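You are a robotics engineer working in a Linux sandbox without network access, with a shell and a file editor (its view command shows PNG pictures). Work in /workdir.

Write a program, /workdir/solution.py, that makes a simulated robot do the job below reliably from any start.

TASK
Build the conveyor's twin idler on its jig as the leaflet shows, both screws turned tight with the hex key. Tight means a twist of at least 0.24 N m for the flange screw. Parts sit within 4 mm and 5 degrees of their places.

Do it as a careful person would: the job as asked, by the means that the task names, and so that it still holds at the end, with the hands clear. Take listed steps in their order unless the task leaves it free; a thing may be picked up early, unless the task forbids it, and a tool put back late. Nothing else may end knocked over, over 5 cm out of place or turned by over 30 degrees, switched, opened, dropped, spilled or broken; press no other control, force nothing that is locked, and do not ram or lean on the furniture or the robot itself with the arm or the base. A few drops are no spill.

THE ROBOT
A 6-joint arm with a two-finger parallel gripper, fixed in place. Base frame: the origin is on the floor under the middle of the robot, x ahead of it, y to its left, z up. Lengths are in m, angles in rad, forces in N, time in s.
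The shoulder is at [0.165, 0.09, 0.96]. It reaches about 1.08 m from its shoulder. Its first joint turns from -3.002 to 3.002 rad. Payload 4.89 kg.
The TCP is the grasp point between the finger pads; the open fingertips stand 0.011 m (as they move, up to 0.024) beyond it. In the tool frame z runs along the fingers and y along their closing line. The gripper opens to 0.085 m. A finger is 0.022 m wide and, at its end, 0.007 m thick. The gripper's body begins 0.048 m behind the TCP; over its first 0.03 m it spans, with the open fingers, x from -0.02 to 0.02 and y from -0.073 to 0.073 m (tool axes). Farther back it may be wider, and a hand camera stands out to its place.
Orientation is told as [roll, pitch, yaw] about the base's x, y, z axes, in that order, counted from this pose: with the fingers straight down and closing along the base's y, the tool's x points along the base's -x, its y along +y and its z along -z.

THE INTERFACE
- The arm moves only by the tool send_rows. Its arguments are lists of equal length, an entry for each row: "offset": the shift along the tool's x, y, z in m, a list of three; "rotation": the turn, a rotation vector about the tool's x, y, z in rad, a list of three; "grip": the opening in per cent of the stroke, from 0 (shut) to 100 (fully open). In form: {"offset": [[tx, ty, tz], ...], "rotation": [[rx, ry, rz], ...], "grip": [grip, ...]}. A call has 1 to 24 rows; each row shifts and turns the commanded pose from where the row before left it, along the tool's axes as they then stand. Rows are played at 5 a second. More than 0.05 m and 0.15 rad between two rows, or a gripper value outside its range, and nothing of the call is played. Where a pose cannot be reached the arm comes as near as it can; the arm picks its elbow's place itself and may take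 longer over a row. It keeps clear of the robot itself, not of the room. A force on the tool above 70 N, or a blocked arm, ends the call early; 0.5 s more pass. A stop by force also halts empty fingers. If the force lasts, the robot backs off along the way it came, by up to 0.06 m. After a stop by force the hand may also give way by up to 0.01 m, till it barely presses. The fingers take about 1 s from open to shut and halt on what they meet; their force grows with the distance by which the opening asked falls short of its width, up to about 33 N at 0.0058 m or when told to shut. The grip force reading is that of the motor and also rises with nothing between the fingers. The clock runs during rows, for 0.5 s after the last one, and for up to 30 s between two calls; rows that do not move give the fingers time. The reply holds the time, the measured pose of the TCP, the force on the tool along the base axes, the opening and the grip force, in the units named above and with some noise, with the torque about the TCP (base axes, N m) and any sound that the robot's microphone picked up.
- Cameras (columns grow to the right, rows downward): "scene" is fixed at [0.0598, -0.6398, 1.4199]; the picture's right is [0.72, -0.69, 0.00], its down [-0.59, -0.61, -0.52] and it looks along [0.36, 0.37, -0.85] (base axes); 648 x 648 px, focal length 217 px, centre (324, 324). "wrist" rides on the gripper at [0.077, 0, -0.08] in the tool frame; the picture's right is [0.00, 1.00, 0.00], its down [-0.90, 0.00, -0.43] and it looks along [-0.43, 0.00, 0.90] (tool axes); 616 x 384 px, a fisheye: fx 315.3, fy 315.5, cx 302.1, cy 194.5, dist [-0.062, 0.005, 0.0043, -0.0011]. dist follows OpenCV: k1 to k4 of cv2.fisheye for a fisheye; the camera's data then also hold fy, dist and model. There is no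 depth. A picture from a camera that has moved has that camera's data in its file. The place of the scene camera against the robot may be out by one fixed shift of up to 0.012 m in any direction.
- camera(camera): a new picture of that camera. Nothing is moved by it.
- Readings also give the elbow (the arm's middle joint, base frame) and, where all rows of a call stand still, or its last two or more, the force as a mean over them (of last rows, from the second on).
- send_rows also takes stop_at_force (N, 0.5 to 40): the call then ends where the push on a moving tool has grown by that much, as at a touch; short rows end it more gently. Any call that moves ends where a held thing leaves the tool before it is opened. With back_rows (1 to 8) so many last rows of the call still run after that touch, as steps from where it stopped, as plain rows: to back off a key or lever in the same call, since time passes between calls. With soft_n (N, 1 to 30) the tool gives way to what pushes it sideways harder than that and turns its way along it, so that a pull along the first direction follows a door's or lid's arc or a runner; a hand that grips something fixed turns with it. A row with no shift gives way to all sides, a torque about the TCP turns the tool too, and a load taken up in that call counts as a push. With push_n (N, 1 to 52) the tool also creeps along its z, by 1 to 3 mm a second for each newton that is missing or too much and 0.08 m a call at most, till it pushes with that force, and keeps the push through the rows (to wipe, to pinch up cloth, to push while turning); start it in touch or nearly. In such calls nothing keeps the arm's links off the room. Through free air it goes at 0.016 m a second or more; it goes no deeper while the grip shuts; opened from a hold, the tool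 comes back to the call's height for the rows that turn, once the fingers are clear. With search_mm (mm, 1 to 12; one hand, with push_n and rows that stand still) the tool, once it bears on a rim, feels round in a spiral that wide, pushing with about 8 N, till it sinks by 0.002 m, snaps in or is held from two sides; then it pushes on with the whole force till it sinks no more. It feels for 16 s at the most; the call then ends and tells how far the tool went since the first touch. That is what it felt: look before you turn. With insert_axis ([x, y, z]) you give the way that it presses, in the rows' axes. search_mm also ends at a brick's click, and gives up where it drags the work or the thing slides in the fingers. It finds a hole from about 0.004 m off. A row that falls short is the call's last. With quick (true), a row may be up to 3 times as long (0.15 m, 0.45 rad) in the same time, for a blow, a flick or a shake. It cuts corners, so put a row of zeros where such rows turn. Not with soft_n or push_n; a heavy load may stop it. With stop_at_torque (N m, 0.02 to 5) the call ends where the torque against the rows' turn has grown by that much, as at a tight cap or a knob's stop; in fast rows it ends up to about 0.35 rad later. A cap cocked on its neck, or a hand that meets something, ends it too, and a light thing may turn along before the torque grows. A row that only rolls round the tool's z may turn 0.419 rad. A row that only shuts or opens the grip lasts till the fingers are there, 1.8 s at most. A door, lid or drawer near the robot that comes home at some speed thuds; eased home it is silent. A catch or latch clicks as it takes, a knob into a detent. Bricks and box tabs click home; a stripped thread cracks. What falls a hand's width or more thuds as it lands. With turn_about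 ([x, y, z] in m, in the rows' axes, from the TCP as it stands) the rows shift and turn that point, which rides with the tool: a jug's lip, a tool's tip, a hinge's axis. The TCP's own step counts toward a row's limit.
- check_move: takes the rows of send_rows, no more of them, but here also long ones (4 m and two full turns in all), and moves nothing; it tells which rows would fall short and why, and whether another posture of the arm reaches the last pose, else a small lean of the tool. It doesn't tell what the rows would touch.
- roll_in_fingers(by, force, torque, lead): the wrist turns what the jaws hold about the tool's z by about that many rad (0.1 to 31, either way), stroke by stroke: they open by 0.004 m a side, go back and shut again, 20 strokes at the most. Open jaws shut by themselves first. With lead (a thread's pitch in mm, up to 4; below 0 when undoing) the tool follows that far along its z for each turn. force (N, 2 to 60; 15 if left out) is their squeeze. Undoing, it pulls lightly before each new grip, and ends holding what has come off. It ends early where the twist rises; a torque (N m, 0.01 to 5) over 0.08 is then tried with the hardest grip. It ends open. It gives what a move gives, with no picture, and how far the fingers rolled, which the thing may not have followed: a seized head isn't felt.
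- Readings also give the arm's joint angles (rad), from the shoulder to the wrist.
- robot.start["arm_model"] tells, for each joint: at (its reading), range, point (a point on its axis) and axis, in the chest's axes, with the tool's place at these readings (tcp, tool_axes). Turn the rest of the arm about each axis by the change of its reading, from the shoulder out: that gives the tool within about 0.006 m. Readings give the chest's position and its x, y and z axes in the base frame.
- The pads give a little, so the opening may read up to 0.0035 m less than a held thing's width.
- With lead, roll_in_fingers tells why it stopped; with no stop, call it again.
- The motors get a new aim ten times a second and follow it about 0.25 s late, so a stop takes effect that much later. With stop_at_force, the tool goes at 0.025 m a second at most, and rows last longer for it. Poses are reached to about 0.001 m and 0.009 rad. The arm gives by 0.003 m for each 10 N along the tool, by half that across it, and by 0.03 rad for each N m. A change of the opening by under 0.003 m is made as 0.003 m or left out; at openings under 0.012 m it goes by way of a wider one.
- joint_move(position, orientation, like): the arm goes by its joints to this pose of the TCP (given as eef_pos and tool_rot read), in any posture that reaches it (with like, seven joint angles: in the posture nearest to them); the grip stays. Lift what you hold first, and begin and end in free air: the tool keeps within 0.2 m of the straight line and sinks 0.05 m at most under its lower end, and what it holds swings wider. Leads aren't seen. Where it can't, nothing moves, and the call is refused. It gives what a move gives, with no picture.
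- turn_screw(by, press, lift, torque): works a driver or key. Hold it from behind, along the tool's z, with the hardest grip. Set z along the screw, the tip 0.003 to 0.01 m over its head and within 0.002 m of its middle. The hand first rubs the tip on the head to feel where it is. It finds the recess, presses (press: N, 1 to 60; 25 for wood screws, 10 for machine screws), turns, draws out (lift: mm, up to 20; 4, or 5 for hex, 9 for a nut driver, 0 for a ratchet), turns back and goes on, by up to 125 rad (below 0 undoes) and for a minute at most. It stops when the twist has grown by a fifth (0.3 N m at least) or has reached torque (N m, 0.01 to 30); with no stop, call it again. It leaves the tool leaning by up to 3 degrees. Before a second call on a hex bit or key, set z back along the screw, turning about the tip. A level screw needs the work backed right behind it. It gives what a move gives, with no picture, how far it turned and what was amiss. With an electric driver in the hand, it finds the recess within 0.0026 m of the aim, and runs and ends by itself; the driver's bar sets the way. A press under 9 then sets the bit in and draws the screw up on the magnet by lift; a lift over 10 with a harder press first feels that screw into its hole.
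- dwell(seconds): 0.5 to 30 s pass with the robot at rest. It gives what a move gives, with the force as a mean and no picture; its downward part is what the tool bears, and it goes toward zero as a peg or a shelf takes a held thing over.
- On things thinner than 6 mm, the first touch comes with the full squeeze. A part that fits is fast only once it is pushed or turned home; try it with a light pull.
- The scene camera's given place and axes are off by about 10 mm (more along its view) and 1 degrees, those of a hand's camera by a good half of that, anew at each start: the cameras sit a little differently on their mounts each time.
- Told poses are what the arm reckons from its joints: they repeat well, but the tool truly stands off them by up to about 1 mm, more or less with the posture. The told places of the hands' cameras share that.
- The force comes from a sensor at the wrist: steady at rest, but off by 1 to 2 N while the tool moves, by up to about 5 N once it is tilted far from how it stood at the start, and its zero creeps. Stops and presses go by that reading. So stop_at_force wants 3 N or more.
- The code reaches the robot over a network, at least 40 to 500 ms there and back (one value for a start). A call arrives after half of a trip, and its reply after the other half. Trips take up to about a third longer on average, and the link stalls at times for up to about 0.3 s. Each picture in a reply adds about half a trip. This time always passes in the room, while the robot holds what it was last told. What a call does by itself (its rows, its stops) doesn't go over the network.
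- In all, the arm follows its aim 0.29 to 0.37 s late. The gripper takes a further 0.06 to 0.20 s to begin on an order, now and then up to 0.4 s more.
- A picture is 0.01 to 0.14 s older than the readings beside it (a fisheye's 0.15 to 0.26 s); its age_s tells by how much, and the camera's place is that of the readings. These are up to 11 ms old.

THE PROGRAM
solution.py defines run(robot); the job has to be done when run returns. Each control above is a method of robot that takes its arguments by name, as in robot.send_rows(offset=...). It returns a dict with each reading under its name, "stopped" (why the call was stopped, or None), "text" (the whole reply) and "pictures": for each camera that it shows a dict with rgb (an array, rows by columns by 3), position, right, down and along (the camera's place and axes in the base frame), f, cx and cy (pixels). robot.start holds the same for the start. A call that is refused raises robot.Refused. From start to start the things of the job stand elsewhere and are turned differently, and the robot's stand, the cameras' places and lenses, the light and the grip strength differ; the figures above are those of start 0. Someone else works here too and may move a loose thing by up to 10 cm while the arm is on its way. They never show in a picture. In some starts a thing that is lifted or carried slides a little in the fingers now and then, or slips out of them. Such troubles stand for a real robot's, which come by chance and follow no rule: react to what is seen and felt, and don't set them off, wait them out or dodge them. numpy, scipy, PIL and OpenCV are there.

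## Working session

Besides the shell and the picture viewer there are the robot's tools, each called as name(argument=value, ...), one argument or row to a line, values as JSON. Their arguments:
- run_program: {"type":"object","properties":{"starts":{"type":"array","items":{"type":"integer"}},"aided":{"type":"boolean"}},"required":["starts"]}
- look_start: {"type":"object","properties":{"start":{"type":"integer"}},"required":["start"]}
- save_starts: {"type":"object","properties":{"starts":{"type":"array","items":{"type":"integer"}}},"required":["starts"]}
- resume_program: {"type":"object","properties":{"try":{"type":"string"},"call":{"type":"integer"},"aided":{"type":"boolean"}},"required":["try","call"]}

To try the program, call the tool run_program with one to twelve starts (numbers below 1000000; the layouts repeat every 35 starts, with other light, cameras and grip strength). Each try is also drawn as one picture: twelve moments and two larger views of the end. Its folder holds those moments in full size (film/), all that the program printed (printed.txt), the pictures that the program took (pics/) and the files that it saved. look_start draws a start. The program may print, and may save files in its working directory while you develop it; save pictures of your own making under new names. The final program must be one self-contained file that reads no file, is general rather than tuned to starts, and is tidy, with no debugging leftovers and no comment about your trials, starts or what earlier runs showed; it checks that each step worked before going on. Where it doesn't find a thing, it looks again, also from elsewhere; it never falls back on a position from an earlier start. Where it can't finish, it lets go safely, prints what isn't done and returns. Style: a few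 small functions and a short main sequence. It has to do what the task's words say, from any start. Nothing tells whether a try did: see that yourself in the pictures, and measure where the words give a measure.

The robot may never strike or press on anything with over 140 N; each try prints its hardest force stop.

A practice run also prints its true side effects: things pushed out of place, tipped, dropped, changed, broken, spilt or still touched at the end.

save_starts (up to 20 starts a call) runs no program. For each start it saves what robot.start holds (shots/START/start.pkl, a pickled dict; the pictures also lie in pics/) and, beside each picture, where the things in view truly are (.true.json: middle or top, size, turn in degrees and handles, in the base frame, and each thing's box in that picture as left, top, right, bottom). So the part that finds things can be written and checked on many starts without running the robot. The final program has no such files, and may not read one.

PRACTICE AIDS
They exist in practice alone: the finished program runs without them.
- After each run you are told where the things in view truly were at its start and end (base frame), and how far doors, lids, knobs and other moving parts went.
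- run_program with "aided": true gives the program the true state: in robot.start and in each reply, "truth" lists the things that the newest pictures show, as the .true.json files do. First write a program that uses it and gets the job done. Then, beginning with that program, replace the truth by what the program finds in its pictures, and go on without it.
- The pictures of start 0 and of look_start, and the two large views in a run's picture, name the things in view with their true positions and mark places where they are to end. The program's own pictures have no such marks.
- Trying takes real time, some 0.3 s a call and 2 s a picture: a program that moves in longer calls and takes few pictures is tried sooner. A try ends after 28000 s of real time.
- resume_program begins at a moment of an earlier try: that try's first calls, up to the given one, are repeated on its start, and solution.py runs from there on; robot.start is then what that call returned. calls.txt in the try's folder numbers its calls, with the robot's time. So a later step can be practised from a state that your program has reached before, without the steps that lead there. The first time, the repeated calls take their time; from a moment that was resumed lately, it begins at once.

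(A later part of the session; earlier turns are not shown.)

run_program(
  starts=[0,1,2,3,4,5,6,7,8,9,10,11],
  aided=true,
)

```text
start 0: the program ran to its end; ended at 59 s after 34 calls; force stops 0; side effects: none; picture: runs/012_start0/film.png
truly, at the start (base frame, m): bearing block middle [0.269, -0.641, 0.733], turned -21.0 degrees; belt pulley middle [0.432, -0.736, 0.732], turned -56.0 degrees; belt pulley middle [0.67, -0.535, 0.726], turned -56.0 degrees; short spacer middle [0.442, -0.604, 0.724], turned 64.0 degrees; short spacer middle [0.525, -0.787, 0.73], turned 69.0 degrees; belt pulley middle [0.698, -0.717, 0.726], turned -145.0 degrees; belt pulley middle [0.525, -0.711, 0.732], turned -81.0 degrees; long spacer middle [0.296, -0.824, 0.73], turned -113.0 degrees; long spacer middle [0.708, -0.657, 0.73], turned -49.0 degrees; belt pulley middle [0.375, -0.805, 0.726], turned -142.0 degrees; belt pulley middle [0.305, -0.566, 0.726], turned 4.0 degrees; bearing block middle [0.095, -0.798, 0.73], turned 133.0 degrees; guard pin middle [0.49, -0.553, 0.774], turned -180.0 degrees; flange screw middle [0.235, -0.568, 0.754], turned -180.0 degrees; flange screw middle [0.195, -0.568, 0.754], turned -180.0 degrees
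truly, at the end (base frame, m): bearing block middle [0.269, -0.641, 0.733], turned -21.0 degrees; belt pulley middle [0.432, -0.736, 0.732], turned -56.0 degrees; belt pulley middle [0.67, -0.535, 0.726], turned -56.0 degrees; short spacer middle [0.442, -0.604, 0.724], turned 64.0 degrees; short spacer middle [0.525, -0.787, 0.73], turned 69.0 degrees; belt pulley middle [0.698, -0.717, 0.726], turned -145.0 degrees; belt pulley middle [0.525, -0.711, 0.732], turned -81.0 degrees; long spacer middle [0.296, -0.824, 0.73], turned -113.0 degrees; long spacer middle [0.708, -0.657, 0.73], turned -49.0 degrees; belt pulley middle [0.375, -0.805, 0.726], turned -142.0 degrees; belt pulley middle [0.305, -0.566, 0.726], turned 4.0 degrees; bearing block middle [0.095, -0.798, 0.73], turned 133.0 degrees; guard pin middle [0.49, -0.553, 0.774], turned -180.0 degrees; flange screw middle [0.235, -0.568, 0.754], turned -180.0 degrees; flange screw middle [0.195, -0.568, 0.754], turned -180.0 degrees; leaflet middle [0.422, -0.967, 0.853], turned -179.0 degrees
go [ 0.4718 -0.2836  1.12  ] err [-0.2  0.1  0. ] [-0.002 -0.003 -0.003] [-0.1, -0.2, -0.3] 0.0852 
go [ 0.2681 -0.4546  1.12  ] err [ 0.8 -0.4 -0.4] [-0.001  0.003  0.005] [0.4, 0.6, -0.2] 0.0852 
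-0.35 0.12 -0.25
go [ 0.0217 -0.6223  0.9332] err [-0.9  1.1 -1. ] [ 0.    -0.001 -0.004] [-0.3, 0.5, -0.5] 0.0852 
-0.19 0.12 -0.25
go [ 0.1967 -0.6212  0.9332] err [0.9 0.6 0.1] [0.004 0.004 0.005] [-0.6, 0.4, -0.8] 0.0852 
-0.03 0.12 -0.25
go [ 0.3694 -0.6166  0.9332] err [-0.4 -0.9 -0.1] [-0.003 -0.001 -0.006] [-0.3, -0.1, -0.1] 0.0852 
0.13 0.12 -0.25
go [ 0.5386 -0.6108  0.9332] err [-0.2  0.7  0.1] [0.004 0.001 0.006] [-0.7, 0.6, -1.0] 0.0852 
0.29 0.12 -0.1
go [ 0.681  -0.583   0.9389] err [ 0.8 -0.7  0.1] [-0.001  0.004 -0.006] [-0.1, 0.6, 0.1] 0.0852 
0.29 -0.02 0.15
go [ 0.6436 -0.683   0.9375] err [-0.3 -0.1 -0. ] [-0.002 -0.003  0.004] [-0.1, 0.2, 0.0] 0.0852 
0.13 -0.02 0.0
go [ 0.505 -0.708  0.94 ] err [ 0.1 -0.6  0.6] [ 0.002 -0.006  0.001] [0.0, 0.2, -0.1] 0.0852 
-0.03 -0.02 0.0
go [ 0.345 -0.708  0.94 ] err [-0.2  0.1  0.3] [-0.002  0.003  0.001] [0.3, 0.7, 0.1] 0.0852 
-0.19 -0.02 0.0
go [ 0.185 -0.708  0.94 ] err [0.3 0.5 0. ] [ 0.001  0.001 -0.004] [0.3, 0.1, 0.3] 0.0852 
-0.35 -0.02 0.0
go [ 0.025 -0.708  0.94 ] err [0.4 0.4 0.4] [ 0.    -0.003  0.   ] [0.1, 0.0, 0.3] 0.0852 
-0.35 -0.16 0.3
go [ 0.0277 -0.783   0.9302] err [-0.2 -0.1 -0.2] [0.003 0.001 0.001] [0.2, -0.2, 0.4] 0.0852 
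-0.19 -0.16 0.3
go [ 0.1755 -0.7837  0.9302] err [ 0.2 -0.1 -1. ] [-0.003  0.007 -0.001] [0.0, 0.0, 1.0] 0.0852 
-0.03 -0.16 0.3
go [ 0.3243 -0.7864  0.9302] err [0.  0.7 1.2] [ 0.005 -0.005  0.001] [-0.4, -0.6, 0.5] 0.0852 
0.13 -0.16 0.3
go [ 0.4748 -0.7904  0.9302] err [ 0.3 -0.2 -0.4] [-0.003  0.003  0.004] [0.0, -0.1, 0.3] 0.0852 
0.29 -0.16 0.35
go [ 0.6212 -0.7866  0.9267] err [-0.5 -0.8  0.4] [-0.002 -0.003 -0.002] [0.0, -0.7, 0.3] 0.0852

start 1: the program ran to its end; ended at 53 s after 34 calls; force stops 0; side effects: none; picture: runs/012_start1/film.png
truly, at the start (base frame, m): bearing block middle [0.532, -0.124, 0.727], turned -44.0 degrees; belt pulley middle [0.948, -0.007, 0.73], turned 89.0 degrees; belt pulley middle [0.589, 0.018, 0.726], turned 35.0 degrees; short spacer middle [0.771, 0.075, 0.73], turned 91.0 degrees; short spacer middle [0.752, 0.153, 0.724], turned 147.0 degrees; belt pulley middle [0.807, -0.221, 0.726], turned 38.0 degrees; belt pulley middle [0.674, -0.079, 0.73], turned 176.0 degrees; long spacer middle [0.809, -0.037, 0.736], turned -126.0 degrees; long spacer middle [0.721, 0.104, 0.73], turned -114.0 degrees; belt pulley middle [0.712, -0.216, 0.726], turned -163.0 degrees; belt pulley middle [0.732, -0.295, 0.726], turned -33.0 degrees; bearing block middle [0.632, -0.355, 0.727], turned 26.0 degrees; guard pin middle [0.667, 0.026, 0.774], turned -135.0 degrees; flange screw middle [0.497, -0.165, 0.754], turned -135.0 degrees; flange screw middle [0.469, -0.193, 0.754], turned -135.0 degrees; t-handle hex key middle [0.433, -0.228, 0.776], turned -45.0 degrees
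truly, at the end (base frame, m): bearing block middle [0.532, -0.124, 0.727], turned -44.0 degrees; belt pulley middle [0.948, -0.007, 0.73], turned 89.0 degrees; belt pulley middle [0.589, 0.018, 0.726], turned 35.0 degrees; short spacer middle [0.771, 0.075, 0.73], turned 91.0 degrees; short spacer middle [0.752, 0.153, 0.724], turned 147.0 degrees; belt pulley middle [0.807, -0.221, 0.726], turned 38.0 degrees; belt pulley middle [0.674, -0.079, 0.73], turned 176.0 degrees; long spacer middle [0.809, -0.037, 0.736], turned -126.0 degrees; long spacer middle [0.721, 0.104, 0.73], turned -114.0 degrees; belt pulley middle [0.712, -0.216, 0.726], turned -163.0 degrees; belt pulley middle [0.732, -0.295, 0.726], turned -33.0 degrees; bearing block middle [0.632, -0.355, 0.727], turned 26.0 degrees; guard pin middle [0.667, 0.026, 0.774], turned -135.0 degrees; flange screw middle [0.497, -0.165, 0.754], turned -135.0 degrees; leaflet middle [0.897, -0.322, 0.853], turned -136.0 degrees
go [ 0.4791 -0.2727  1.12  ] err [0.1 0.1 0.1] [ 0.002  0.003 -0.003] [-0.3, 0.1, -0.4] 0.0853 
go [ 0.5459 -0.1179  1.12  ] err [-0.3  0.6  0. ] [-0.004 -0.002  0.004] [-0.6, -0.6, 0.2] 0.0853 
-0.35 0.12 -0.25
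go [ 0.3857 -0.3534  0.9332] err [-0.4  0.3 -0.7] [ 0.001 -0.    -0.003] [0.3, 0.1, -0.1] 0.0853 
-0.19 0.12 -0.25
go [ 0.5107 -0.2245  0.9332] err [-0.8 -0.2  0.2] [0.003 0.002 0.005] [0.0, -0.3, -0.1] 0.0853 
-0.03 0.12 -0.25
go [ 0.6287 -0.0962  0.9332] err [ 1.1 -0.9 -0.1] [-0.002  0.001 -0.002] [-0.5, -0.2, 0.2] 0.0853 
0.13 0.12 -0.25
go [0.7426 0.0283 0.9332] err [-0.6  0.7  0.7] [ 0.004  0.002 -0.   ] [-0.5, -0.6, 0.4] 0.0853 
0.29 0.12 -0.25
go [0.8548 0.1492 0.9332] err [-0.3 -0.5  0.1] [-0.006 -0.008 -0.002] [-0.7, -0.1, 0.1] 0.0853 
0.29 -0.02 0.0
go [0.9003 0.0401 0.94  ] err [ 1.2  0.1 -0.4] [0.    0.    0.005] [-0.4, 0.7, -0.2] 0.0853 
0.13 -0.02 0.0
go [ 0.7872 -0.073   0.94  ] err [-0.6  0.3 -0.3] [ 0.001  0.003 -0.003] [-0.3, 0.2, -0.1] 0.0853 
-0.03 -0.02 0.0
go [ 0.6741 -0.1861  0.94  ] err [-0.1  0.6 -0.2] [ 0.001 -0.002  0.002] [-0.3, 0.2, -0.1] 0.0853 
-0.19 -0.02 0.0
go [ 0.5609 -0.2993  0.94  ] err [-0.8 -0.2  0.1] [ 0.002  0.002 -0.006] [-0.2, 0.2, -0.1] 0.0853 
-0.35 -0.02 0.0
go [ 0.4478 -0.4124  0.94  ] err [ 0.5 -0.2 -0.1] [-0.     0.004  0.001] [0.1, -0.3, 0.2] 0.0853 
-0.35 -0.16 0.3
go [ 0.502  -0.4643  0.9302] err [0.7 0.4 0.3] [-0.001 -0.004 -0.002] [-0.8, -0.1, -0.8] 0.0853 
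-0.19 -0.16 0.3
go [ 0.6058 -0.3623  0.9302] err [-1.   0.3  0.4] [-0.    -0.002  0.006] [-1.3, -1.2, -0.4] 0.0853 
-0.03 -0.16 0.3
go [ 0.7127 -0.261   0.9302] err [ 0.7 -0.4 -0.4] [ 0.     0.007 -0.005] [-0.8, -0.9, 0.1] 0.0853 
0.13 -0.16 0.3
go [ 0.8226 -0.1587  0.9302] err [-0.8  0.   0.9] [-0.006 -0.002  0.005] [-0.5, -1.3, -0.2] 0.0853 
0.29 -0.16 0.3
go [ 0.9345 -0.0548  0.9302] err [-0.2 -0.2  0.2] [ 0.005 -0.004  0.   ] [-0.5, -1.6, -0.2] 0.0853

start 2: the program ran to its end; ended at 69 s after 34 calls; force stops 0; side effects: none; picture: runs/012_start2/film.png
truly, at the start (base frame, m): bearing block middle [0.485, -0.679, 0.73], turned -21.0 degrees; belt pulley middle [0.456, -0.471, 0.726], turned 165.0 degrees; belt pulley middle [0.61, -0.76, 0.726], turned 179.0 degrees; short spacer middle [0.648, -0.447, 0.724], turned 67.0 degrees; short spacer middle [0.693, -0.572, 0.73], turned -117.0 degrees; belt pulley middle [0.712, -0.445, 0.726], turned 49.0 degrees; belt pulley middle [0.419, -0.551, 0.732], turned -71.0 degrees; long spacer middle [0.385, -0.471, 0.73], turned -177.0 degrees; long spacer middle [0.59, -0.822, 0.73], turned 74.0 degrees; belt pulley middle [0.737, -0.736, 0.726], turned 28.0 degrees; belt pulley middle [0.291, -0.701, 0.726], turned -127.0 degrees; bearing block middle [0.141, -0.666, 0.732], turned -138.0 degrees; guard pin middle [0.54, -0.453, 0.774], turned -180.0 degrees; flange screw middle [0.285, -0.468, 0.754], turned -180.0 degrees; flange screw middle [0.245, -0.468, 0.754], turned -180.0 degrees
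truly, at the end (base frame, m): bearing block middle [0.485, -0.679, 0.73], turned -21.0 degrees; belt pulley middle [0.456, -0.471, 0.726], turned 165.0 degrees; belt pulley middle [0.61, -0.76, 0.726], turned 179.0 degrees; short spacer middle [0.648, -0.447, 0.724], turned 67.0 degrees; short spacer middle [0.693, -0.572, 0.73], turned -117.0 degrees; belt pulley middle [0.712, -0.445, 0.726], turned 49.0 degrees; belt pulley middle [0.419, -0.551, 0.732], turned -71.0 degrees; long spacer middle [0.385, -0.471, 0.73], turned -177.0 degrees; long spacer middle [0.59, -0.822, 0.73], turned 74.0 degrees; belt pulley middle [0.737, -0.736, 0.726], turned 28.0 degrees; belt pulley middle [0.291, -0.701, 0.726], turned -127.0 degrees; bearing block middle [0.141, -0.666, 0.732], turned -138.0 degrees; flange screw middle [0.285, -0.468, 0.754], turned -180.0 degrees; flange screw middle [0.245, -0.468, 0.754], turned -180.0 degrees; leaflet middle [0.324, -0.871, 0.853], turned -172.0 degrees
go [ 0.5164 -0.2041  1.12  ] err [ 0.3 -0.2  0. ] [ 0.001  0.002 -0.   ] [-0.6, 0.8, -0.3] 0.0851 
go [ 0.3237 -0.4248  1.12  ] err [ 0.1  0.2 -0.6] [-0.002 -0.004  0.   ] [0.4, 0.9, 0.4] 0.0851 
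-0.35 0.12 -0.25
go [ 0.0767 -0.5224  0.9332] err [-0.1 -0.2  0.5] [-0.003 -0.    -0.   ] [1.1, 1.1, -0.4] 0.0851 
-0.19 0.12 -0.25
go [ 0.2541 -0.519   0.9332] err [-0.2  0.7 -0.3] [0.005 0.001 0.006] [-0.2, 0.3, -0.4] 0.0851 
-0.03 0.12 -0.25
go [ 0.4267 -0.5123  0.9332] err [-0.2 -1.3 -0.2] [-0.003  0.003 -0.006] [-0.4, 1.2, -0.1] 0.0851 
0.13 0.12 -0.25
go [ 0.5946 -0.5054  0.9332] err [-0.2 -0.2  0.4] [ 0.004 -0.002  0.005] [-1.8, 0.4, 0.1] 0.0851 
0.29 0.12 -0.15
go [ 0.7417 -0.4871  0.9375] err [ 0.1 -0.5 -0.1] [-0.006 -0.003 -0.003] [-0.6, 0.3, 0.6] 0.0851 
0.29 -0.02 0.05
go [ 0.7069 -0.6005  0.9397] err [ 0.5  0.6 -0.5] [0.005 0.005 0.004] [0.1, 0.9, 0.0] 0.0851 
0.13 -0.02 0.0
go [ 0.555 -0.608  0.94 ] err [-0.2  0.4  0.2] [ 0.004  0.001 -0.007] [0.0, 0.5, 0.1] 0.0851 
-0.03 -0.02 0.0
go [ 0.395 -0.608  0.94 ] err [-0.2 -0.3 -0.4] [-0.005 -0.004  0.006] [0.7, 0.7, 0.6] 0.0851 
-0.19 -0.02 0.0
go [ 0.235 -0.608  0.94 ] err [0.4 0.9 0.6] [ 0.     0.    -0.006] [0.4, -0.2, 0.5] 0.0851 
-0.35 -0.02 0.0
go [ 0.075 -0.608  0.94 ] err [-0.9 -0.5 -0.6] [ 0.002 -0.004  0.002] [0.5, 0.2, 0.1] 0.0851 
-0.35 -0.16 0.3
go [ 0.0737 -0.683   0.9302] err [ 0.1  0.4 -0.1] [ 0.     0.007 -0.   ] [0.0, 1.1, 1.3] 0.0851 
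-0.19 -0.16 0.3
go [ 0.2202 -0.6847  0.9302] err [ 0.3 -0.1 -0.2] [-0.    -0.002  0.001] [-0.3, 0.8, 0.7] 0.0851 
-0.03 -0.16 0.3
go [ 0.3684 -0.6887  0.9302] err [ 0.2 -0.5  0.5] [-0.003 -0.001 -0.001] [0.0, -0.1, 1.1] 0.0851 
0.13 -0.16 0.3
go [ 0.5191 -0.6938  0.9302] err [0.4 1.2 0.1] [-0.003  0.001  0.006] [0.6, 0.4, 0.2] 0.0851 
0.29 -0.16 0.3
go [ 0.6722 -0.6991  0.9302] err [-1.1 -0.7 -0.5] [ 0.004 -0.002 -0.001] [0.8, 0.0, 1.2] 0.0851

start 3: the program ran to its end; ended at 55 s after 34 calls; force stops 0; side effects: none; picture: runs/012_start3/film.png
truly, at the start (base frame, m): bearing block middle [0.196, -0.512, 0.732], turned 87.0 degrees; belt pulley middle [0.679, -0.436, 0.726], turned -66.0 degrees; belt pulley middle [0.336, -0.566, 0.732], turned 168.0 degrees; short spacer middle [0.792, -0.683, 0.724], turned 70.0 degrees; short spacer middle [0.776, -0.496, 0.724], turned 93.0 degrees; belt pulley middle [0.399, -0.436, 0.726], turned 140.0 degrees; belt pulley middle [0.535, -0.426, 0.726], turned -99.0 degrees; long spacer middle [0.792, -0.569, 0.73], turned -111.0 degrees; long spacer middle [0.522, -0.666, 0.73], turned 123.0 degrees; belt pulley middle [0.642, -0.567, 0.732], turned -70.0 degrees; belt pulley middle [0.501, -0.496, 0.726], turned -26.0 degrees; bearing block middle [0.407, -0.683, 0.73], turned -114.0 degrees; guard pin middle [0.59, -0.453, 0.774], turned -180.0 degrees; flange screw middle [0.335, -0.468, 0.754], turned -180.0 degrees; flange screw middle [0.295, -0.468, 0.754], turned -180.0 degrees; t-handle hex key middle [0.245, -0.468, 0.776], turned -90.0 degrees
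truly, at the end (base frame, m): bearing block middle [0.196, -0.512, 0.732], turned 87.0 degrees; belt pulley middle [0.679, -0.436, 0.726], turned -66.0 degrees; belt pulley middle [0.336, -0.566, 0.732], turned 168.0 degrees; short spacer middle [0.792, -0.683, 0.724], turned 70.0 degrees; short spacer middle [0.776, -0.496, 0.724], turned 93.0 degrees; belt pulley middle [0.399, -0.436, 0.726], turned 140.0 degrees; belt pulley middle [0.535, -0.426, 0.726], turned -99.0 degrees; long spacer middle [0.792, -0.569, 0.73], turned -111.0 degrees; long spacer middle [0.522, -0.666, 0.73], turned 123.0 degrees; belt pulley middle [0.642, -0.567, 0.732], turned -70.0 degrees; belt pulley middle [0.501, -0.496, 0.726], turned -26.0 degrees; bearing block middle [0.407, -0.683, 0.73], turned -114.0 degrees; flange screw middle [0.335, -0.468, 0.754], turned -180.0 degrees; flange screw middle [0.295, -0.468, 0.754], turned -180.0 degrees; leaflet middle [0.456, -0.89, 0.853], turned 172.0 degrees
go [ 0.1054 -0.4979  1.12  ] err [-0.3 -0.5 -0.1] [ 0.002  0.    -0.002] [0.3, -0.6, -0.8] 0.0852 
go [ 0.3483 -0.4085  1.12  ] err [ 0.2  0.6 -0.1] [0. 0. 0.] [-0.4, -0.3, 0.2] 0.0852 
-0.35 0.12 -0.25
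go [ 0.1325 -0.5219  0.9332] err [-0.3 -0.7  0.3] [-0.004 -0.003  0.003] [-0.1, -0.9, -0.2] 0.0852 
-0.19 0.12 -0.25
go [ 0.3086 -0.5171  0.9332] err [ 0.3 -0.4 -0.6] [ 0.003  0.004 -0.004] [-0.3, -1.2, -0.6] 0.0852 
-0.03 0.12 -0.25
go [ 0.4796 -0.51    0.9332] err [ 0.   0.8 -0.1] [-0.002 -0.003  0.005] [-0.3, -0.6, 0.0] 0.0852 
0.13 0.12 -0.25
go [ 0.6463 -0.5035  0.9332] err [ 0.3 -0.6 -0.7] [ 0.001  0.003 -0.005] [-0.2, -0.8, 0.6] 0.0852 
0.29 0.12 -0.05
go [ 0.7742 -0.4741  0.9397] err [-0.6  0.3  0.8] [-0.002  0.001  0.005] [-0.2, -0.5, 0.1] 0.0852 
0.29 -0.02 0.15
go [ 0.7401 -0.5865  0.9375] err [ 0.1 -0.2 -0. ] [ 0.001 -0.002 -0.001] [0.1, 0.2, -0.2] 0.0852 
0.13 -0.02 0.0
go [ 0.605 -0.608  0.94 ] err [-1.   0.2 -0.5] [-0.002  0.    -0.001] [0.8, -0.6, 0.0] 0.0852 
-0.03 -0.02 0.0
go [ 0.445 -0.608  0.94 ] err [ 0.9 -0.6 -0.6] [ 0.005 -0.004  0.001] [0.8, 0.5, 0.5] 0.0852 
-0.19 -0.02 0.0
go [ 0.285 -0.608  0.94 ] err [-0.6 -0.1  0.4] [-0.004 -0.    -0.004] [0.2, -0.3, -0.5] 0.0852 
-0.35 -0.02 0.0
go [ 0.125 -0.608  0.94 ] err [ 0.7 -0.6  1. ] [0.002 0.001 0.008] [1.1, -1.0, 0.3] 0.0852 
-0.35 -0.16 0.3
go [ 0.1194 -0.6832  0.9302] err [-0.1  0.5  0. ] [-0.002  0.004 -0.003] [-0.2, 0.3, -0.8] 0.0852 
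-0.19 -0.16 0.3
go [ 0.2663 -0.6857  0.9302] err [-0.3 -0.7  0.1] [ 0.003 -0.002 -0.001] [-1.1, 0.1, -0.1] 0.0852 
-0.03 -0.16 0.3
go [ 0.4152 -0.6902  0.9302] err [-0.4  0.2  0. ] [0.001 0.003 0.003] [-0.9, 0.4, -0.5] 0.0852 
0.13 -0.16 0.3
go [ 0.5667 -0.6955  0.9302] err [ 0.6 -0.8  0.3] [ 0.001 -0.005 -0.   ] [-0.7, 0.2, 0.1] 0.0852 
0.29 -0.16 0.35
go [ 0.7133 -0.6931  0.9267] err [-0.4  0.1  0.1] [-0.005  0.002 -0.006] [-1.3, -0.1, -0.2] 0.0852

start 4: the program ran to its end; ended at 54 s after 34 calls; force stops 0; side effects: none; picture: runs/012_start4/film.png
truly, at the start (base frame, m): bearing block middle [0.23, -0.688, 0.73], turned -159.0 degrees; belt pulley middle [0.653, -0.791, 0.726], turned -162.0 degrees; belt pulley middle [0.393, -0.642, 0.73], turned 85.0 degrees; short spacer middle [0.681, -0.451, 0.724], turned -4.0 degrees; short spacer middle [0.497, -0.58, 0.73], turned -28.0 degrees; belt pulley middle [0.614, -0.434, 0.726], turned 83.0 degrees; belt pulley middle [0.461, -0.697, 0.726], turned -140.0 degrees; long spacer middle [0.751, -0.567, 0.73], turned 117.0 degrees; long spacer middle [0.471, -0.499, 0.73], turned 3.0 degrees; belt pulley middle [0.359, -0.448, 0.726], turned -115.0 degrees; belt pulley middle [0.342, -0.697, 0.726], turned 91.0 degrees; bearing block middle [0.421, -0.481, 0.727], turned -89.0 degrees; guard pin middle [0.54, -0.453, 0.774], turned -180.0 degrees; flange screw middle [0.285, -0.468, 0.754], turned -180.0 degrees; flange screw middle [0.245, -0.468, 0.754], turned -180.0 degrees; t-handle hex key middle [0.195, -0.468, 0.776], turned -90.0 degrees
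truly, at the end (base frame, m): bearing block middle [0.23, -0.688, 0.73], turned -159.0 degrees; belt pulley middle [0.653, -0.791, 0.726], turned -162.0 degrees; short spacer middle [0.681, -0.451, 0.724], turned -4.0 degrees; short spacer middle [0.497, -0.58, 0.73], turned -28.0 degrees; belt pulley middle [0.614, -0.434, 0.726], turned 83.0 degrees; belt pulley middle [0.461, -0.697, 0.726], turned -140.0 degrees; long spacer middle [0.751, -0.567, 0.73], turned 117.0 degrees; belt pulley middle [0.342, -0.697, 0.726], turned 91.0 degrees; guard pin middle [0.54, -0.453, 0.774], turned -180.0 degrees; leaflet middle [0.357, -0.863, 0.853], turned -177.0 degrees
go [ 0.4618 -0.2976  1.12  ] err [ 0.4 -0.2 -0.3] [-0.001 -0.002  0.001] [0.2, -0.2, -0.1] 0.0853 
go [ 0.3237 -0.4248  1.12  ] err [-0.9  0.   0.4] [ 0.003 -0.001 -0.001] [-0.1, 0.1, -0.1] 0.0853 
-0.35 0.12 -0.25
go [ 0.0767 -0.5224  0.9332] err [-0.5  0.1  1. ] [-0.004  0.001 -0.   ] [0.7, -0.9, 0.8] 0.0853 
-0.19 0.12 -0.25
go [ 0.2541 -0.519   0.9332] err [ 0.2  0.2 -0.3] [ 0.001  0.003 -0.001] [0.2, -0.9, 1.1] 0.0853 
-0.03 0.12 -0.25
go [ 0.4267 -0.5123  0.9332] err [-0.3 -0.2 -0.1] [-0.    -0.005  0.002] [0.4, -0.9, 1.0] 0.0853 
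0.13 0.12 -0.25
go [ 0.5946 -0.5054  0.9332] err [ 0.7  0.5 -0.7] [0.006 0.006 0.001] [0.7, -0.6, 1.1] 0.0853 
0.29 0.12 -0.15
go [ 0.7417 -0.4871  0.9375] err [ 0.1 -0.2  0.7] [-0.005 -0.005  0.002] [0.5, -0.5, 0.1] 0.0853 
0.29 -0.02 0.05
go [ 0.7069 -0.6005  0.9397] err [-1.  -0.5 -0.3] [-0.002  0.    -0.005] [0.2, 0.5, -0.1] 0.0853 
0.13 -0.02 0.0
go [ 0.555 -0.608  0.94 ] err [0.2 0.2 1. ] [ 0.002 -0.    -0.001] [0.2, 0.3, -0.3] 0.0853 
-0.03 -0.02 0.0
go [ 0.395 -0.608  0.94 ] err [ 0.1 -1.  -0.4] [-0.    -0.002  0.002] [0.7, 0.0, 0.0] 0.0853 
-0.19 -0.02 0.0
go [ 0.235 -0.608  0.94 ] err [-0.2  0.3  0.9] [0.005 0.    0.001] [0.1, -0.2, 0.0] 0.0853 
-0.35 -0.02 0.0
go [ 0.075 -0.608  0.94 ] err [ 0.5 -0.3  0.6] [-0.005  0.004 -0.004] [0.3, -0.2, -0.1] 0.0853 
-0.35 -0.16 0.3
go [ 0.0737 -0.683   0.9302] err [ 0.1  0.5 -0.4] [-0.    -0.003  0.002] [0.4, 0.8, -1.0] 0.0853 
-0.19 -0.16 0.3
go [ 0.2202 -0.6847  0.9302] err [-0.1  0.4 -0.6] [ 0.002  0.002 -0.   ] [0.1, 0.9, -1.0] 0.0853 
-0.03 -0.16 0.3
go [ 0.3684 -0.6887  0.9302] err [-0.   0.1 -0.2] [0.    0.005 0.003] [-0.1, 1.1, -1.0] 0.0853 
0.13 -0.16 0.3
go [ 0.5191 -0.6938  0.9302] err [-0.2 -0.6  0.9] [ 0.    -0.006 -0.004] [-0.3, 1.3, -1.1] 0.0853 
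0.29 -0.16 0.3
go [ 0.6722 -0.6991  0.9302] err [-0.1  0.5  0.1] [-0.004  0.004  0.006] [-0.5, 0.6, -1.0] 0.0853

start 5: the program ran to its end; ended at 59 s after 34 calls; force stops 0; side effects: none; picture: runs/012_start5/film.png
truly, at the start (base frame, m): bearing block middle [0.583, -0.332, 0.738], turned -38.0 degrees; belt pulley middle [0.7, 0.019, 0.726], turned 25.0 degrees; belt pulley middle [0.566, -0.151, 0.726], turned 76.0 degrees; short spacer middle [0.876, -0.048, 0.73], turned -20.0 degrees; short spacer middle [0.633, -0.2, 0.729], turned -22.0 degrees; belt pulley middle [0.789, -0.27, 0.726], turned 142.0 degrees; belt pulley middle [0.669, -0.302, 0.732], turned 2.0 degrees; long spacer middle [0.956, -0.102, 0.733], turned -60.0 degrees; long spacer middle [0.556, -0.226, 0.73], turned 142.0 degrees; belt pulley middle [0.594, -0.087, 0.726], turned 19.0 degrees; belt pulley middle [0.745, -0.336, 0.726], turned 146.0 degrees; bearing block middle [0.439, -0.467, 0.73], turned 48.0 degrees; guard pin middle [0.667, -0.045, 0.774], turned -135.0 degrees; flange screw middle [0.497, -0.235, 0.754], turned -135.0 degrees; flange screw middle [0.469, -0.264, 0.754], turned -135.0 degrees
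truly, at the end (base frame, m): bearing block middle [0.583, -0.332, 0.738], turned -38.0 degrees; belt pulley middle [0.7, 0.019, 0.726], turned 25.0 degrees; belt pulley middle [0.566, -0.151, 0.726], turned 76.0 degrees; short spacer middle [0.876, -0.048, 0.73], turned -20.0 degrees; short spacer middle [0.633, -0.2, 0.729], turned -22.0 degrees; belt pulley middle [0.789, -0.27, 0.726], turned 142.0 degrees; long spacer middle [0.956, -0.102, 0.733], turned -60.0 degrees; long spacer middle [0.556, -0.226, 0.73], turned 142.0 degrees; belt pulley middle [0.594, -0.087, 0.726], turned 19.0 degrees; bearing block middle [0.439, -0.467, 0.73], turned 48.0 degrees; guard pin middle [0.667, -0.045, 0.774], turned -135.0 degrees; leaflet middle [0.834, -0.442, 0.853], turned -134.0 degrees
go [0.5548 0.0717 1.12  ] err [0.4 0.5 0.3] [ 0.002 -0.002 -0.005] [0.6, 0.4, 0.2] 0.0851 
go [ 0.5309 -0.1681  1.12  ] err [ 0.5 -0.4  0.5] [-0.003  0.001  0.003] [0.2, 0.6, -0.3] 0.0851 
-0.35 0.12 -0.25
go [ 0.3815 -0.4279  0.9332] err [ 0.5  0.1 -0.7] [ 0.001  0.    -0.   ] [0.2, 0.6, 0.3] 0.0851 
-0.19 0.12 -0.25
go [ 0.5071 -0.3017  0.9332] err [0.  0.1 0.5] [0.004 0.002 0.005] [0.2, 0.3, -0.1] 0.0851 
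-0.03 0.12 -0.25
go [ 0.6271 -0.1741  0.9332] err [ 0.4  0.4 -0.4] [-0.006 -0.002  0.   ] [0.1, 0.2, 0.2] 0.0851 
0.13 0.12 -0.25
go [ 0.7425 -0.0489  0.9332] err [-0.2 -0.5  0.6] [ 0.     0.002 -0.002] [-0.1, -0.3, 0.1] 0.0851 
0.29 0.12 -0.25
go [0.8556 0.0731 0.9332] err [-0.3 -0.2  0.5] [0.001 0.    0.004] [0.5, 0.6, 0.3] 0.0851 
0.29 -0.02 0.0
go [ 0.9003 -0.0309  0.94  ] err [-0.1 -0.3 -0.8] [ 0.001 -0.002 -0.   ] [0.2, 0.5, -0.3] 0.0851 
0.13 -0.02 0.0
go [ 0.7872 -0.144   0.94  ] err [0.3 0.7 0.3] [ 0.005 -0.002 -0.006] [0.6, 0.7, -0.2] 0.0851 
-0.03 -0.02 0.0
go [ 0.6741 -0.2571  0.94  ] err [-0.2 -0.7  0.6] [-0.004  0.003  0.005] [0.0, 0.3, 0.1] 0.0851 
-0.19 -0.02 0.0
go [ 0.5609 -0.3703  0.94  ] err [-0.2  0.6 -0.5] [-0.002 -0.003 -0.004] [0.4, 0.2, 0.1] 0.0851 
-0.35 -0.02 0.0
go [ 0.4478 -0.4834  0.94  ] err [ 0.7 -0.2  0. ] [0.    0.002 0.005] [0.2, -0.1, 0.1] 0.0851 
-0.35 -0.16 0.3
go [ 0.5051 -0.5325  0.9302] err [-0.4 -0.6  0.6] [ 0.005 -0.002 -0.004] [0.3, 0.0, -0.1] 0.0851 
-0.19 -0.16 0.3
go [ 0.6087 -0.4292  0.9302] err [-0.4  0.8 -0.7] [-0.004 -0.001  0.002] [0.3, -0.7, -0.6] 0.0851 
-0.03 -0.16 0.3
go [ 0.7149 -0.3271  0.9302] err [ 0.7 -0.4 -0.5] [ 0.     0.005 -0.001] [0.3, -0.6, -0.4] 0.0851 
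0.13 -0.16 0.3
go [ 0.8238 -0.2246  0.9302] err [-0.4  0.1  0.8] [-0.006 -0.002 -0.004] [-0.1, -0.8, -0.1] 0.0851 
0.29 -0.16 0.3
go [ 0.9349 -0.1209  0.9302] err [-0.6  0.1  0.4] [ 0.006 -0.001  0.002] [-0.1, -0.3, -0.4] 0.0851

start 6: the program ran to its end; ended at 60 s after 34 calls; force stops 0; side effects: none; picture: runs/012_start6/film.png
truly, at the start (base frame, m): bearing block middle [0.457, -0.724, 0.73], turned 82.0 degrees; belt pulley middle [0.606, -0.493, 0.726], turned 150.0 degrees; belt pulley middle [0.709, -0.575, 0.731], turned 51.0 degrees; short spacer middle [0.425, -0.497, 0.724], turned -43.0 degrees; short spacer middle [0.71, -0.708, 0.729], turned 164.0 degrees; belt pulley middle [0.548, -0.78, 0.726], turned -3.0 degrees; belt pulley middle [0.71, -0.48, 0.726], turned -168.0 degrees; long spacer middle [0.742, -0.635, 0.73], turned -162.0 degrees; long spacer middle [0.366, -0.742, 0.73], turned -132.0 degrees; belt pulley middle [0.638, -0.6, 0.732], turned 18.0 degrees; belt pulley middle [0.249, -0.767, 0.726], turned -87.0 degrees; bearing block middle [0.41, -0.553, 0.727], turned -3.0 degrees; guard pin middle [0.54, -0.503, 0.774], turned -180.0 degrees; flange screw middle [0.285, -0.518, 0.754], turned -180.0 degrees; flange screw middle [0.245, -0.518, 0.754], turned -180.0 degrees; t-handle hex key middle [0.195, -0.518, 0.776], turned -90.0 degrees
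truly, at the end (base frame, m): bearing block middle [0.457, -0.724, 0.73], turned 82.0 degrees; belt pulley middle [0.606, -0.493, 0.726], turned 150.0 degrees; belt pulley middle [0.709, -0.575, 0.731], turned 51.0 degrees; short spacer middle [0.425, -0.497, 0.724], turned -43.0 degrees; short spacer middle [0.71, -0.708, 0.729], turned 164.0 degrees; belt pulley middle [0.548, -0.78, 0.726], turned -3.0 degrees; belt pulley middle [0.71, -0.48, 0.726], turned -168.0 degrees; long spacer middle [0.742, -0.635, 0.73], turned -162.0 degrees; long spacer middle [0.366, -0.742, 0.73], turned -132.0 degrees; belt pulley middle [0.638, -0.6, 0.732], turned 18.0 degrees; belt pulley middle [0.249, -0.767, 0.726], turned -87.0 degrees; bearing block middle [0.41, -0.553, 0.727], turned -3.0 degrees; flange screw middle [0.285, -0.518, 0.754], turned -180.0 degrees; flange screw middle [0.245, -0.518, 0.754], turned -180.0 degrees; leaflet middle [0.413, -0.954, 0.853], turned 173.0 degrees
go [ 0.3696 -0.3926  1.12  ] err [-0.2 -0.1  0.1] [ 0.003 -0.    -0.003] [0.1, -0.7, 1.6] 0.085 
go [ 0.3083 -0.434   1.12  ] err [-0.1 -0.1  0.1] [-0.001  0.002  0.   ] [-0.3, -1.3, 0.9] 0.085 
-0.35 0.12 -0.25
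go [ 0.0766 -0.5724  0.9332] err [ 0.6 -1.2  0. ] [-0.002 -0.001 -0.001] [-0.9, -0.2, 1.1] 0.085 
-0.19 0.12 -0.25
go [ 0.2524 -0.5696  0.9332] err [0.8 1.1 0.2] [-0.002 -0.001  0.006] [-0.9, -1.7, 1.2] 0.085 
-0.03 0.12 -0.25
go [ 0.4246 -0.5637  0.9332] err [-0.7 -0.9  0. ] [-0.001 -0.001 -0.004] [0.3, -0.9, 1.3] 0.085 
0.13 0.12 -0.25
go [ 0.5926 -0.5574  0.9332] err [ 0.1  0.7 -0.3] [ 0.007  0.001 -0.001] [-0.7, -0.1, 0.0] 0.085 
0.29 0.12 -0.05
go [ 0.7236 -0.5248  0.9397] err [ 0.2  0.1 -0.5] [-0.001  0.002  0.001] [-1.3, -0.8, 1.3] 0.085 
0.29 -0.02 0.15
go [ 0.6918 -0.6347  0.9375] err [-0.1 -0.3  0.4] [-0.004 -0.     0.003] [-0.6, -0.1, 0.8] 0.085 
0.13 -0.02 0.0
go [ 0.555 -0.658  0.94 ] err [ 0.2 -0.3 -0.2] [ 0.005  0.001 -0.003] [0.6, -0.7, 0.7] 0.085 
-0.03 -0.02 0.0
go [ 0.395 -0.658  0.94 ] err [-0.4  0.4 -0.9] [-0.004 -0.006  0.004] [-1.2, -0.2, 1.0] 0.085 
-0.19 -0.02 0.0
go [ 0.235 -0.658  0.94 ] err [0.6 0.5 0.6] [ 0.     0.004 -0.005] [0.1, -1.1, 0.3] 0.085 
-0.35 -0.02 0.0
go [ 0.075 -0.658  0.94 ] err [-0.6  0.1  0.3] [ 0.002 -0.004  0.003] [-0.8, 0.0, 1.4] 0.085 
-0.35 -0.16 0.3
go [ 0.0738 -0.733   0.9302] err [-0.1 -0.5  0.1] [-0.002  0.008 -0.004] [-1.2, 0.3, 0.7] 0.085 
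-0.19 -0.16 0.3
go [ 0.2211 -0.7345  0.9302] err [ 0.4  0.5 -0.2] [ 0.002 -0.003  0.004] [-1.7, -0.7, 0.9] 0.085 
-0.03 -0.16 0.3
go [ 0.3698 -0.7381  0.9302] err [ 0.3 -0.   0.6] [-0.001 -0.001 -0.001] [-0.9, -0.5, 1.1] 0.085 
0.13 -0.16 0.3
go [ 0.5207 -0.7428  0.9302] err [-0.   0.5 -0.7] [-0.     0.005  0.004] [-1.0, -0.4, 1.5] 0.085 
0.29 -0.16 0.35
go [ 0.6671 -0.7397  0.9267] err [-0.  -0.9  1. ] [ 0.004 -0.    -0.005] [-0.6, -0.1, 1.9] 0.085

start 7: the program ran to its end; ended at 58 s after 34 calls; force stops 0; side effects: none; picture: runs/012_start7/film.png
truly, at the start (base frame, m): bearing block middle [0.427, -0.735, 0.727], turned 176.0 degrees; belt pulley middle [0.72, -0.518, 0.726], turned 74.0 degrees; belt pulley middle [0.401, -0.523, 0.726], turned -124.0 degrees; short spacer middle [0.583, -0.545, 0.73], turned 160.0 degrees; short spacer middle [0.678, -0.794, 0.724], turned 64.0 degrees; belt pulley middle [0.455, -0.675, 0.732], turned 164.0 degrees; belt pulley middle [0.665, -0.47, 0.726], turned 85.0 degrees; long spacer middle [0.458, -0.487, 0.73], turned 131.0 degrees; long spacer middle [0.314, -0.71, 0.734], turned 30.0 degrees; belt pulley middle [0.469, -0.599, 0.732], turned -118.0 degrees; belt pulley middle [0.18, -0.769, 0.726], turned 56.0 degrees; bearing block middle [0.143, -0.667, 0.738], turned 106.0 degrees; guard pin middle [0.54, -0.503, 0.774], turned -180.0 degrees; flange screw middle [0.285, -0.518, 0.754], turned -180.0 degrees; flange screw middle [0.245, -0.518, 0.754], turned -180.0 degrees; t-handle hex key middle [0.195, -0.518, 0.776], turned -90.0 degrees
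truly, at the end (base frame, m): bearing block middle [0.427, -0.735, 0.727], turned 176.0 degrees; belt pulley middle [0.72, -0.518, 0.726], turned 74.0 degrees; belt pulley middle [0.401, -0.523, 0.726], turned -124.0 degrees; short spacer middle [0.583, -0.545, 0.73], turned 160.0 degrees; short spacer middle [0.678, -0.794, 0.724], turned 64.0 degrees; belt pulley middle [0.455, -0.675, 0.732], turned 164.0 degrees; belt pulley middle [0.665, -0.47, 0.726], turned 85.0 degrees; long spacer middle [0.458, -0.487, 0.73], turned 131.0 degrees; long spacer middle [0.314, -0.71, 0.734], turned 30.0 degrees; belt pulley middle [0.469, -0.599, 0.732], turned -118.0 degrees; belt pulley middle [0.18, -0.769, 0.726], turned 56.0 degrees; bearing block middle [0.143, -0.667, 0.738], turned 106.0 degrees; guard pin middle [0.54, -0.503, 0.774], turned -180.0 degrees; flange screw middle [0.285, -0.518, 0.754], turned -180.0 degrees; flange screw middle [0.245, -0.518, 0.754], turned -180.0 degrees; leaflet middle [0.406, -0.935, 0.853], turned 172.0 degrees
go [ 0.3429 -0.4123  1.12  ] err [ 0.6 -0.  -0.4] [-0.002 -0.001  0.   ] [0.3, -0.2, 0.1] 0.0851 
go [ 0.3083 -0.434   1.12  ] err [-0.4  0.5  0.9] [-0.002  0.001  0.   ] [0.9, 0.1, 0.3] 0.0851 
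-0.35 0.12 -0.25
go [ 0.0766 -0.5724  0.9332] err [ 0.  -0.3 -1.1] [ 0.001 -0.003 -0.003] [0.5, -0.4, 0.1] 0.0851 
-0.19 0.12 -0.25
go [ 0.2524 -0.5696  0.9332] err [0.2 0.8 0. ] [0.001 0.003 0.005] [0.4, -0.4, 0.1] 0.0851 
-0.03 0.12 -0.25
go [ 0.4246 -0.5637  0.9332] err [-0.8 -0.5 -1. ] [-0.001  0.002 -0.002] [0.4, -0.7, 0.8] 0.0851 
0.13 0.12 -0.25
go [ 0.5926 -0.5574  0.9332] err [0.4 0.4 0.7] [ 0.003  0.003 -0.003] [0.4, -0.1, 0.4] 0.0851 
0.29 0.12 -0.05
go [ 0.7236 -0.5248  0.9397] err [-0.5  0.5 -0.2] [-0.004 -0.003  0.006] [-0.1, -0.3, 0.2] 0.0851 
0.29 -0.02 0.15
go [ 0.6918 -0.6347  0.9375] err [-0.2  0.3  0.1] [-0.    -0.001 -0.004] [0.6, -0.2, 0.2] 0.0851 
0.13 -0.02 0.0
go [ 0.555 -0.658  0.94 ] err [ 0.3 -0.3  0.6] [ 0.007 -0.002  0.001] [0.3, -0.6, 0.5] 0.0851 
-0.03 -0.02 0.0
go [ 0.395 -0.658  0.94 ] err [-0.3 -0.6  0.6] [-0.002  0.     0.002] [0.5, -0.3, 0.4] 0.0851 
-0.19 -0.02 0.0
go [ 0.235 -0.658  0.94 ] err [-0.   0.9 -0.6] [-0.003 -0.    -0.002] [0.1, -0.2, 0.3] 0.0851 
-0.35 -0.02 0.0
go [ 0.075 -0.658  0.94 ] err [0.3 0.4 1.3] [0. 0. 0.] [0.4, -0.4, 0.2] 0.0851 
-0.35 -0.16 0.3
go [ 0.0738 -0.733   0.9302] err [ 0.3 -0.8  0.1] [-0.003  0.004  0.001] [0.0, 0.1, 0.7] 0.0851 
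-0.19 -0.16 0.3
go [ 0.2211 -0.7345  0.9302] err [-0.3  0.1  0. ] [ 0.002  0.002 -0.   ] [-0.6, -0.3, 0.6] 0.0851 
-0.03 -0.16 0.3
go [ 0.3698 -0.7381  0.9302] err [ 0.5 -0.6  0.6] [ 0.005 -0.001 -0.006] [-0.6, -0.5, 0.2] 0.0851 
0.13 -0.16 0.3
go [ 0.5207 -0.7428  0.9302] err [-0.5  0.9  0.1] [-0.006 -0.001  0.004] [-0.1, -0.2, 0.4] 0.0851 
0.29 -0.16 0.35
go [ 0.6671 -0.7397  0.9267] err [ 0.4 -0.   0.5] [ 0.004 -0.     0.004] [-0.4, -0.7, 0.5] 0.0851

start 8: the program ran to its end; ended at 55 s after 34 calls; force stops 0; side effects: none; picture: runs/012_start8/film.png
truly, at the start (base frame, m): bearing block middle [0.514, -0.32, 0.737], turned -62.0 degrees; belt pulley middle [0.681, -0.022, 0.726], turned -167.0 degrees; belt pulley middle [0.818, -0.18, 0.726], turned 6.0 degrees; short spacer middle [0.763, -0.244, 0.724], turned 124.0 degrees; short spacer middle [0.817, 0.017, 0.73], turned -33.0 degrees; belt pulley middle [0.942, 0.089, 0.726], turned 56.0 degrees; belt pulley middle [0.767, -0.032, 0.731], turned -63.0 degrees; long spacer middle [0.608, -0.044, 0.73], turned 101.0 degrees; long spacer middle [1.001, -0.045, 0.73], turned 129.0 degrees; belt pulley middle [0.912, -0.137, 0.726], turned 51.0 degrees; belt pulley middle [0.63, -0.176, 0.732], turned 176.0 degrees; bearing block middle [0.608, -0.406, 0.727], turned -97.0 degrees; guard pin middle [0.702, 0.062, 0.774], turned -135.0 degrees; flange screw middle [0.532, -0.129, 0.754], turned -135.0 degrees; flange screw middle [0.504, -0.158, 0.754], turned -135.0 degrees; t-handle hex key middle [0.469, -0.193, 0.776], turned -45.0 degrees
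truly, at the end (base frame, m): bearing block middle [0.514, -0.32, 0.737], turned -62.0 degrees; belt pulley middle [0.681, -0.022, 0.726], turned -167.0 degrees; belt pulley middle [0.818, -0.18, 0.726], turned 6.0 degrees; short spacer middle [0.763, -0.244, 0.724], turned 124.0 degrees; short spacer middle [0.817, 0.017, 0.73], turned -33.0 degrees; belt pulley middle [0.942, 0.089, 0.726], turned 56.0 degrees; belt pulley middle [0.767, -0.032, 0.731], turned -63.0 degrees; long spacer middle [0.608, -0.044, 0.73], turned 101.0 degrees; long spacer middle [1.001, -0.045, 0.73], turned 129.0 degrees; belt pulley middle [0.912, -0.137, 0.726], turned 51.0 degrees; belt pulley middle [0.63, -0.176, 0.732], turned 176.0 degrees; bearing block middle [0.608, -0.406, 0.727], turned -97.0 degrees; guard pin middle [0.702, 0.062, 0.774], turned -135.0 degrees; leaflet middle [0.971, -0.301, 0.853], turned -129.0 degrees
go [0.5597 0.0186 1.12  ] err [0.4 0.1 0.2] [-0.001  0.002 -0.004] [-0.1, 0.3, -0.4] 0.0852 
go [ 0.5525 -0.0862  1.12  ] err [-0.3 -0.1 -0.1] [0.003 0.001 0.005] [-0.5, 0.5, 0.2] 0.0852 
-0.35 0.12 -0.25
go [ 0.4251 -0.3128  0.9332] err [-0.1  0.2 -0.5] [-0.001 -0.007 -0.   ] [-0.3, 0.9, 0.2] 0.0852 
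-0.19 0.12 -0.25
go [ 0.5479 -0.1834  0.9332] err [ 0.8 -0.3 -0.1] [-0.001  0.006  0.002] [-0.4, 0.5, -0.3] 0.0852 
-0.03 0.12 -0.25
go [ 0.6643 -0.0562  0.9332] err [ 0.3 -0.4 -0.6] [-0.004 -0.001 -0.004] [-0.4, 0.3, -0.1] 0.0852 
0.13 0.12 -0.25
go [0.7774 0.0671 0.9332] err [ 0.6 -0.2  1.4] [ 0.002  0.001 -0.001] [-0.2, 1.4, -0.2] 0.0852 
0.29 0.12 -0.15
go [0.8684 0.1824 0.9375] err [-1.1 -0.2  0.8] [ 0.003 -0.004 -0.002] [-0.1, 0.3, -0.5] 0.0852 
0.29 -0.02 0.0
go [0.9353 0.0761 0.94  ] err [ 0.6 -0.  -0.8] [0.001 0.002 0.004] [-0.8, 0.5, -0.1] 0.0852 
0.13 -0.02 0.0
go [ 0.8222 -0.037   0.94  ] err [0.3 0.7 0.6] [-0.002 -0.001 -0.001] [-0.2, 0.8, -0.2] 0.0852 
-0.03 -0.02 0.0
go [ 0.7091 -0.1501  0.94  ] err [-0.4 -0.1 -1. ] [ 0.002 -0.003  0.   ] [-0.1, 1.1, 0.3] 0.0852 
-0.19 -0.02 0.0
go [ 0.5959 -0.2633  0.94  ] err [-0.  -0.1  0.7] [ 0.002  0.    -0.002] [0.2, 0.9, 0.3] 0.0852 
-0.35 -0.02 0.0
go [ 0.4828 -0.3764  0.94  ] err [-0.4  0.3  1.3] [-0.008  0.004 -0.001] [-0.1, 0.9, -0.3] 0.0852 
-0.35 -0.16 0.3
go [ 0.5337 -0.4316  0.9302] err [-0.  -0.5 -0.7] [ 0.005  0.001 -0.002] [-0.3, 0.8, 0.1] 0.0852 
-0.19 -0.16 0.3
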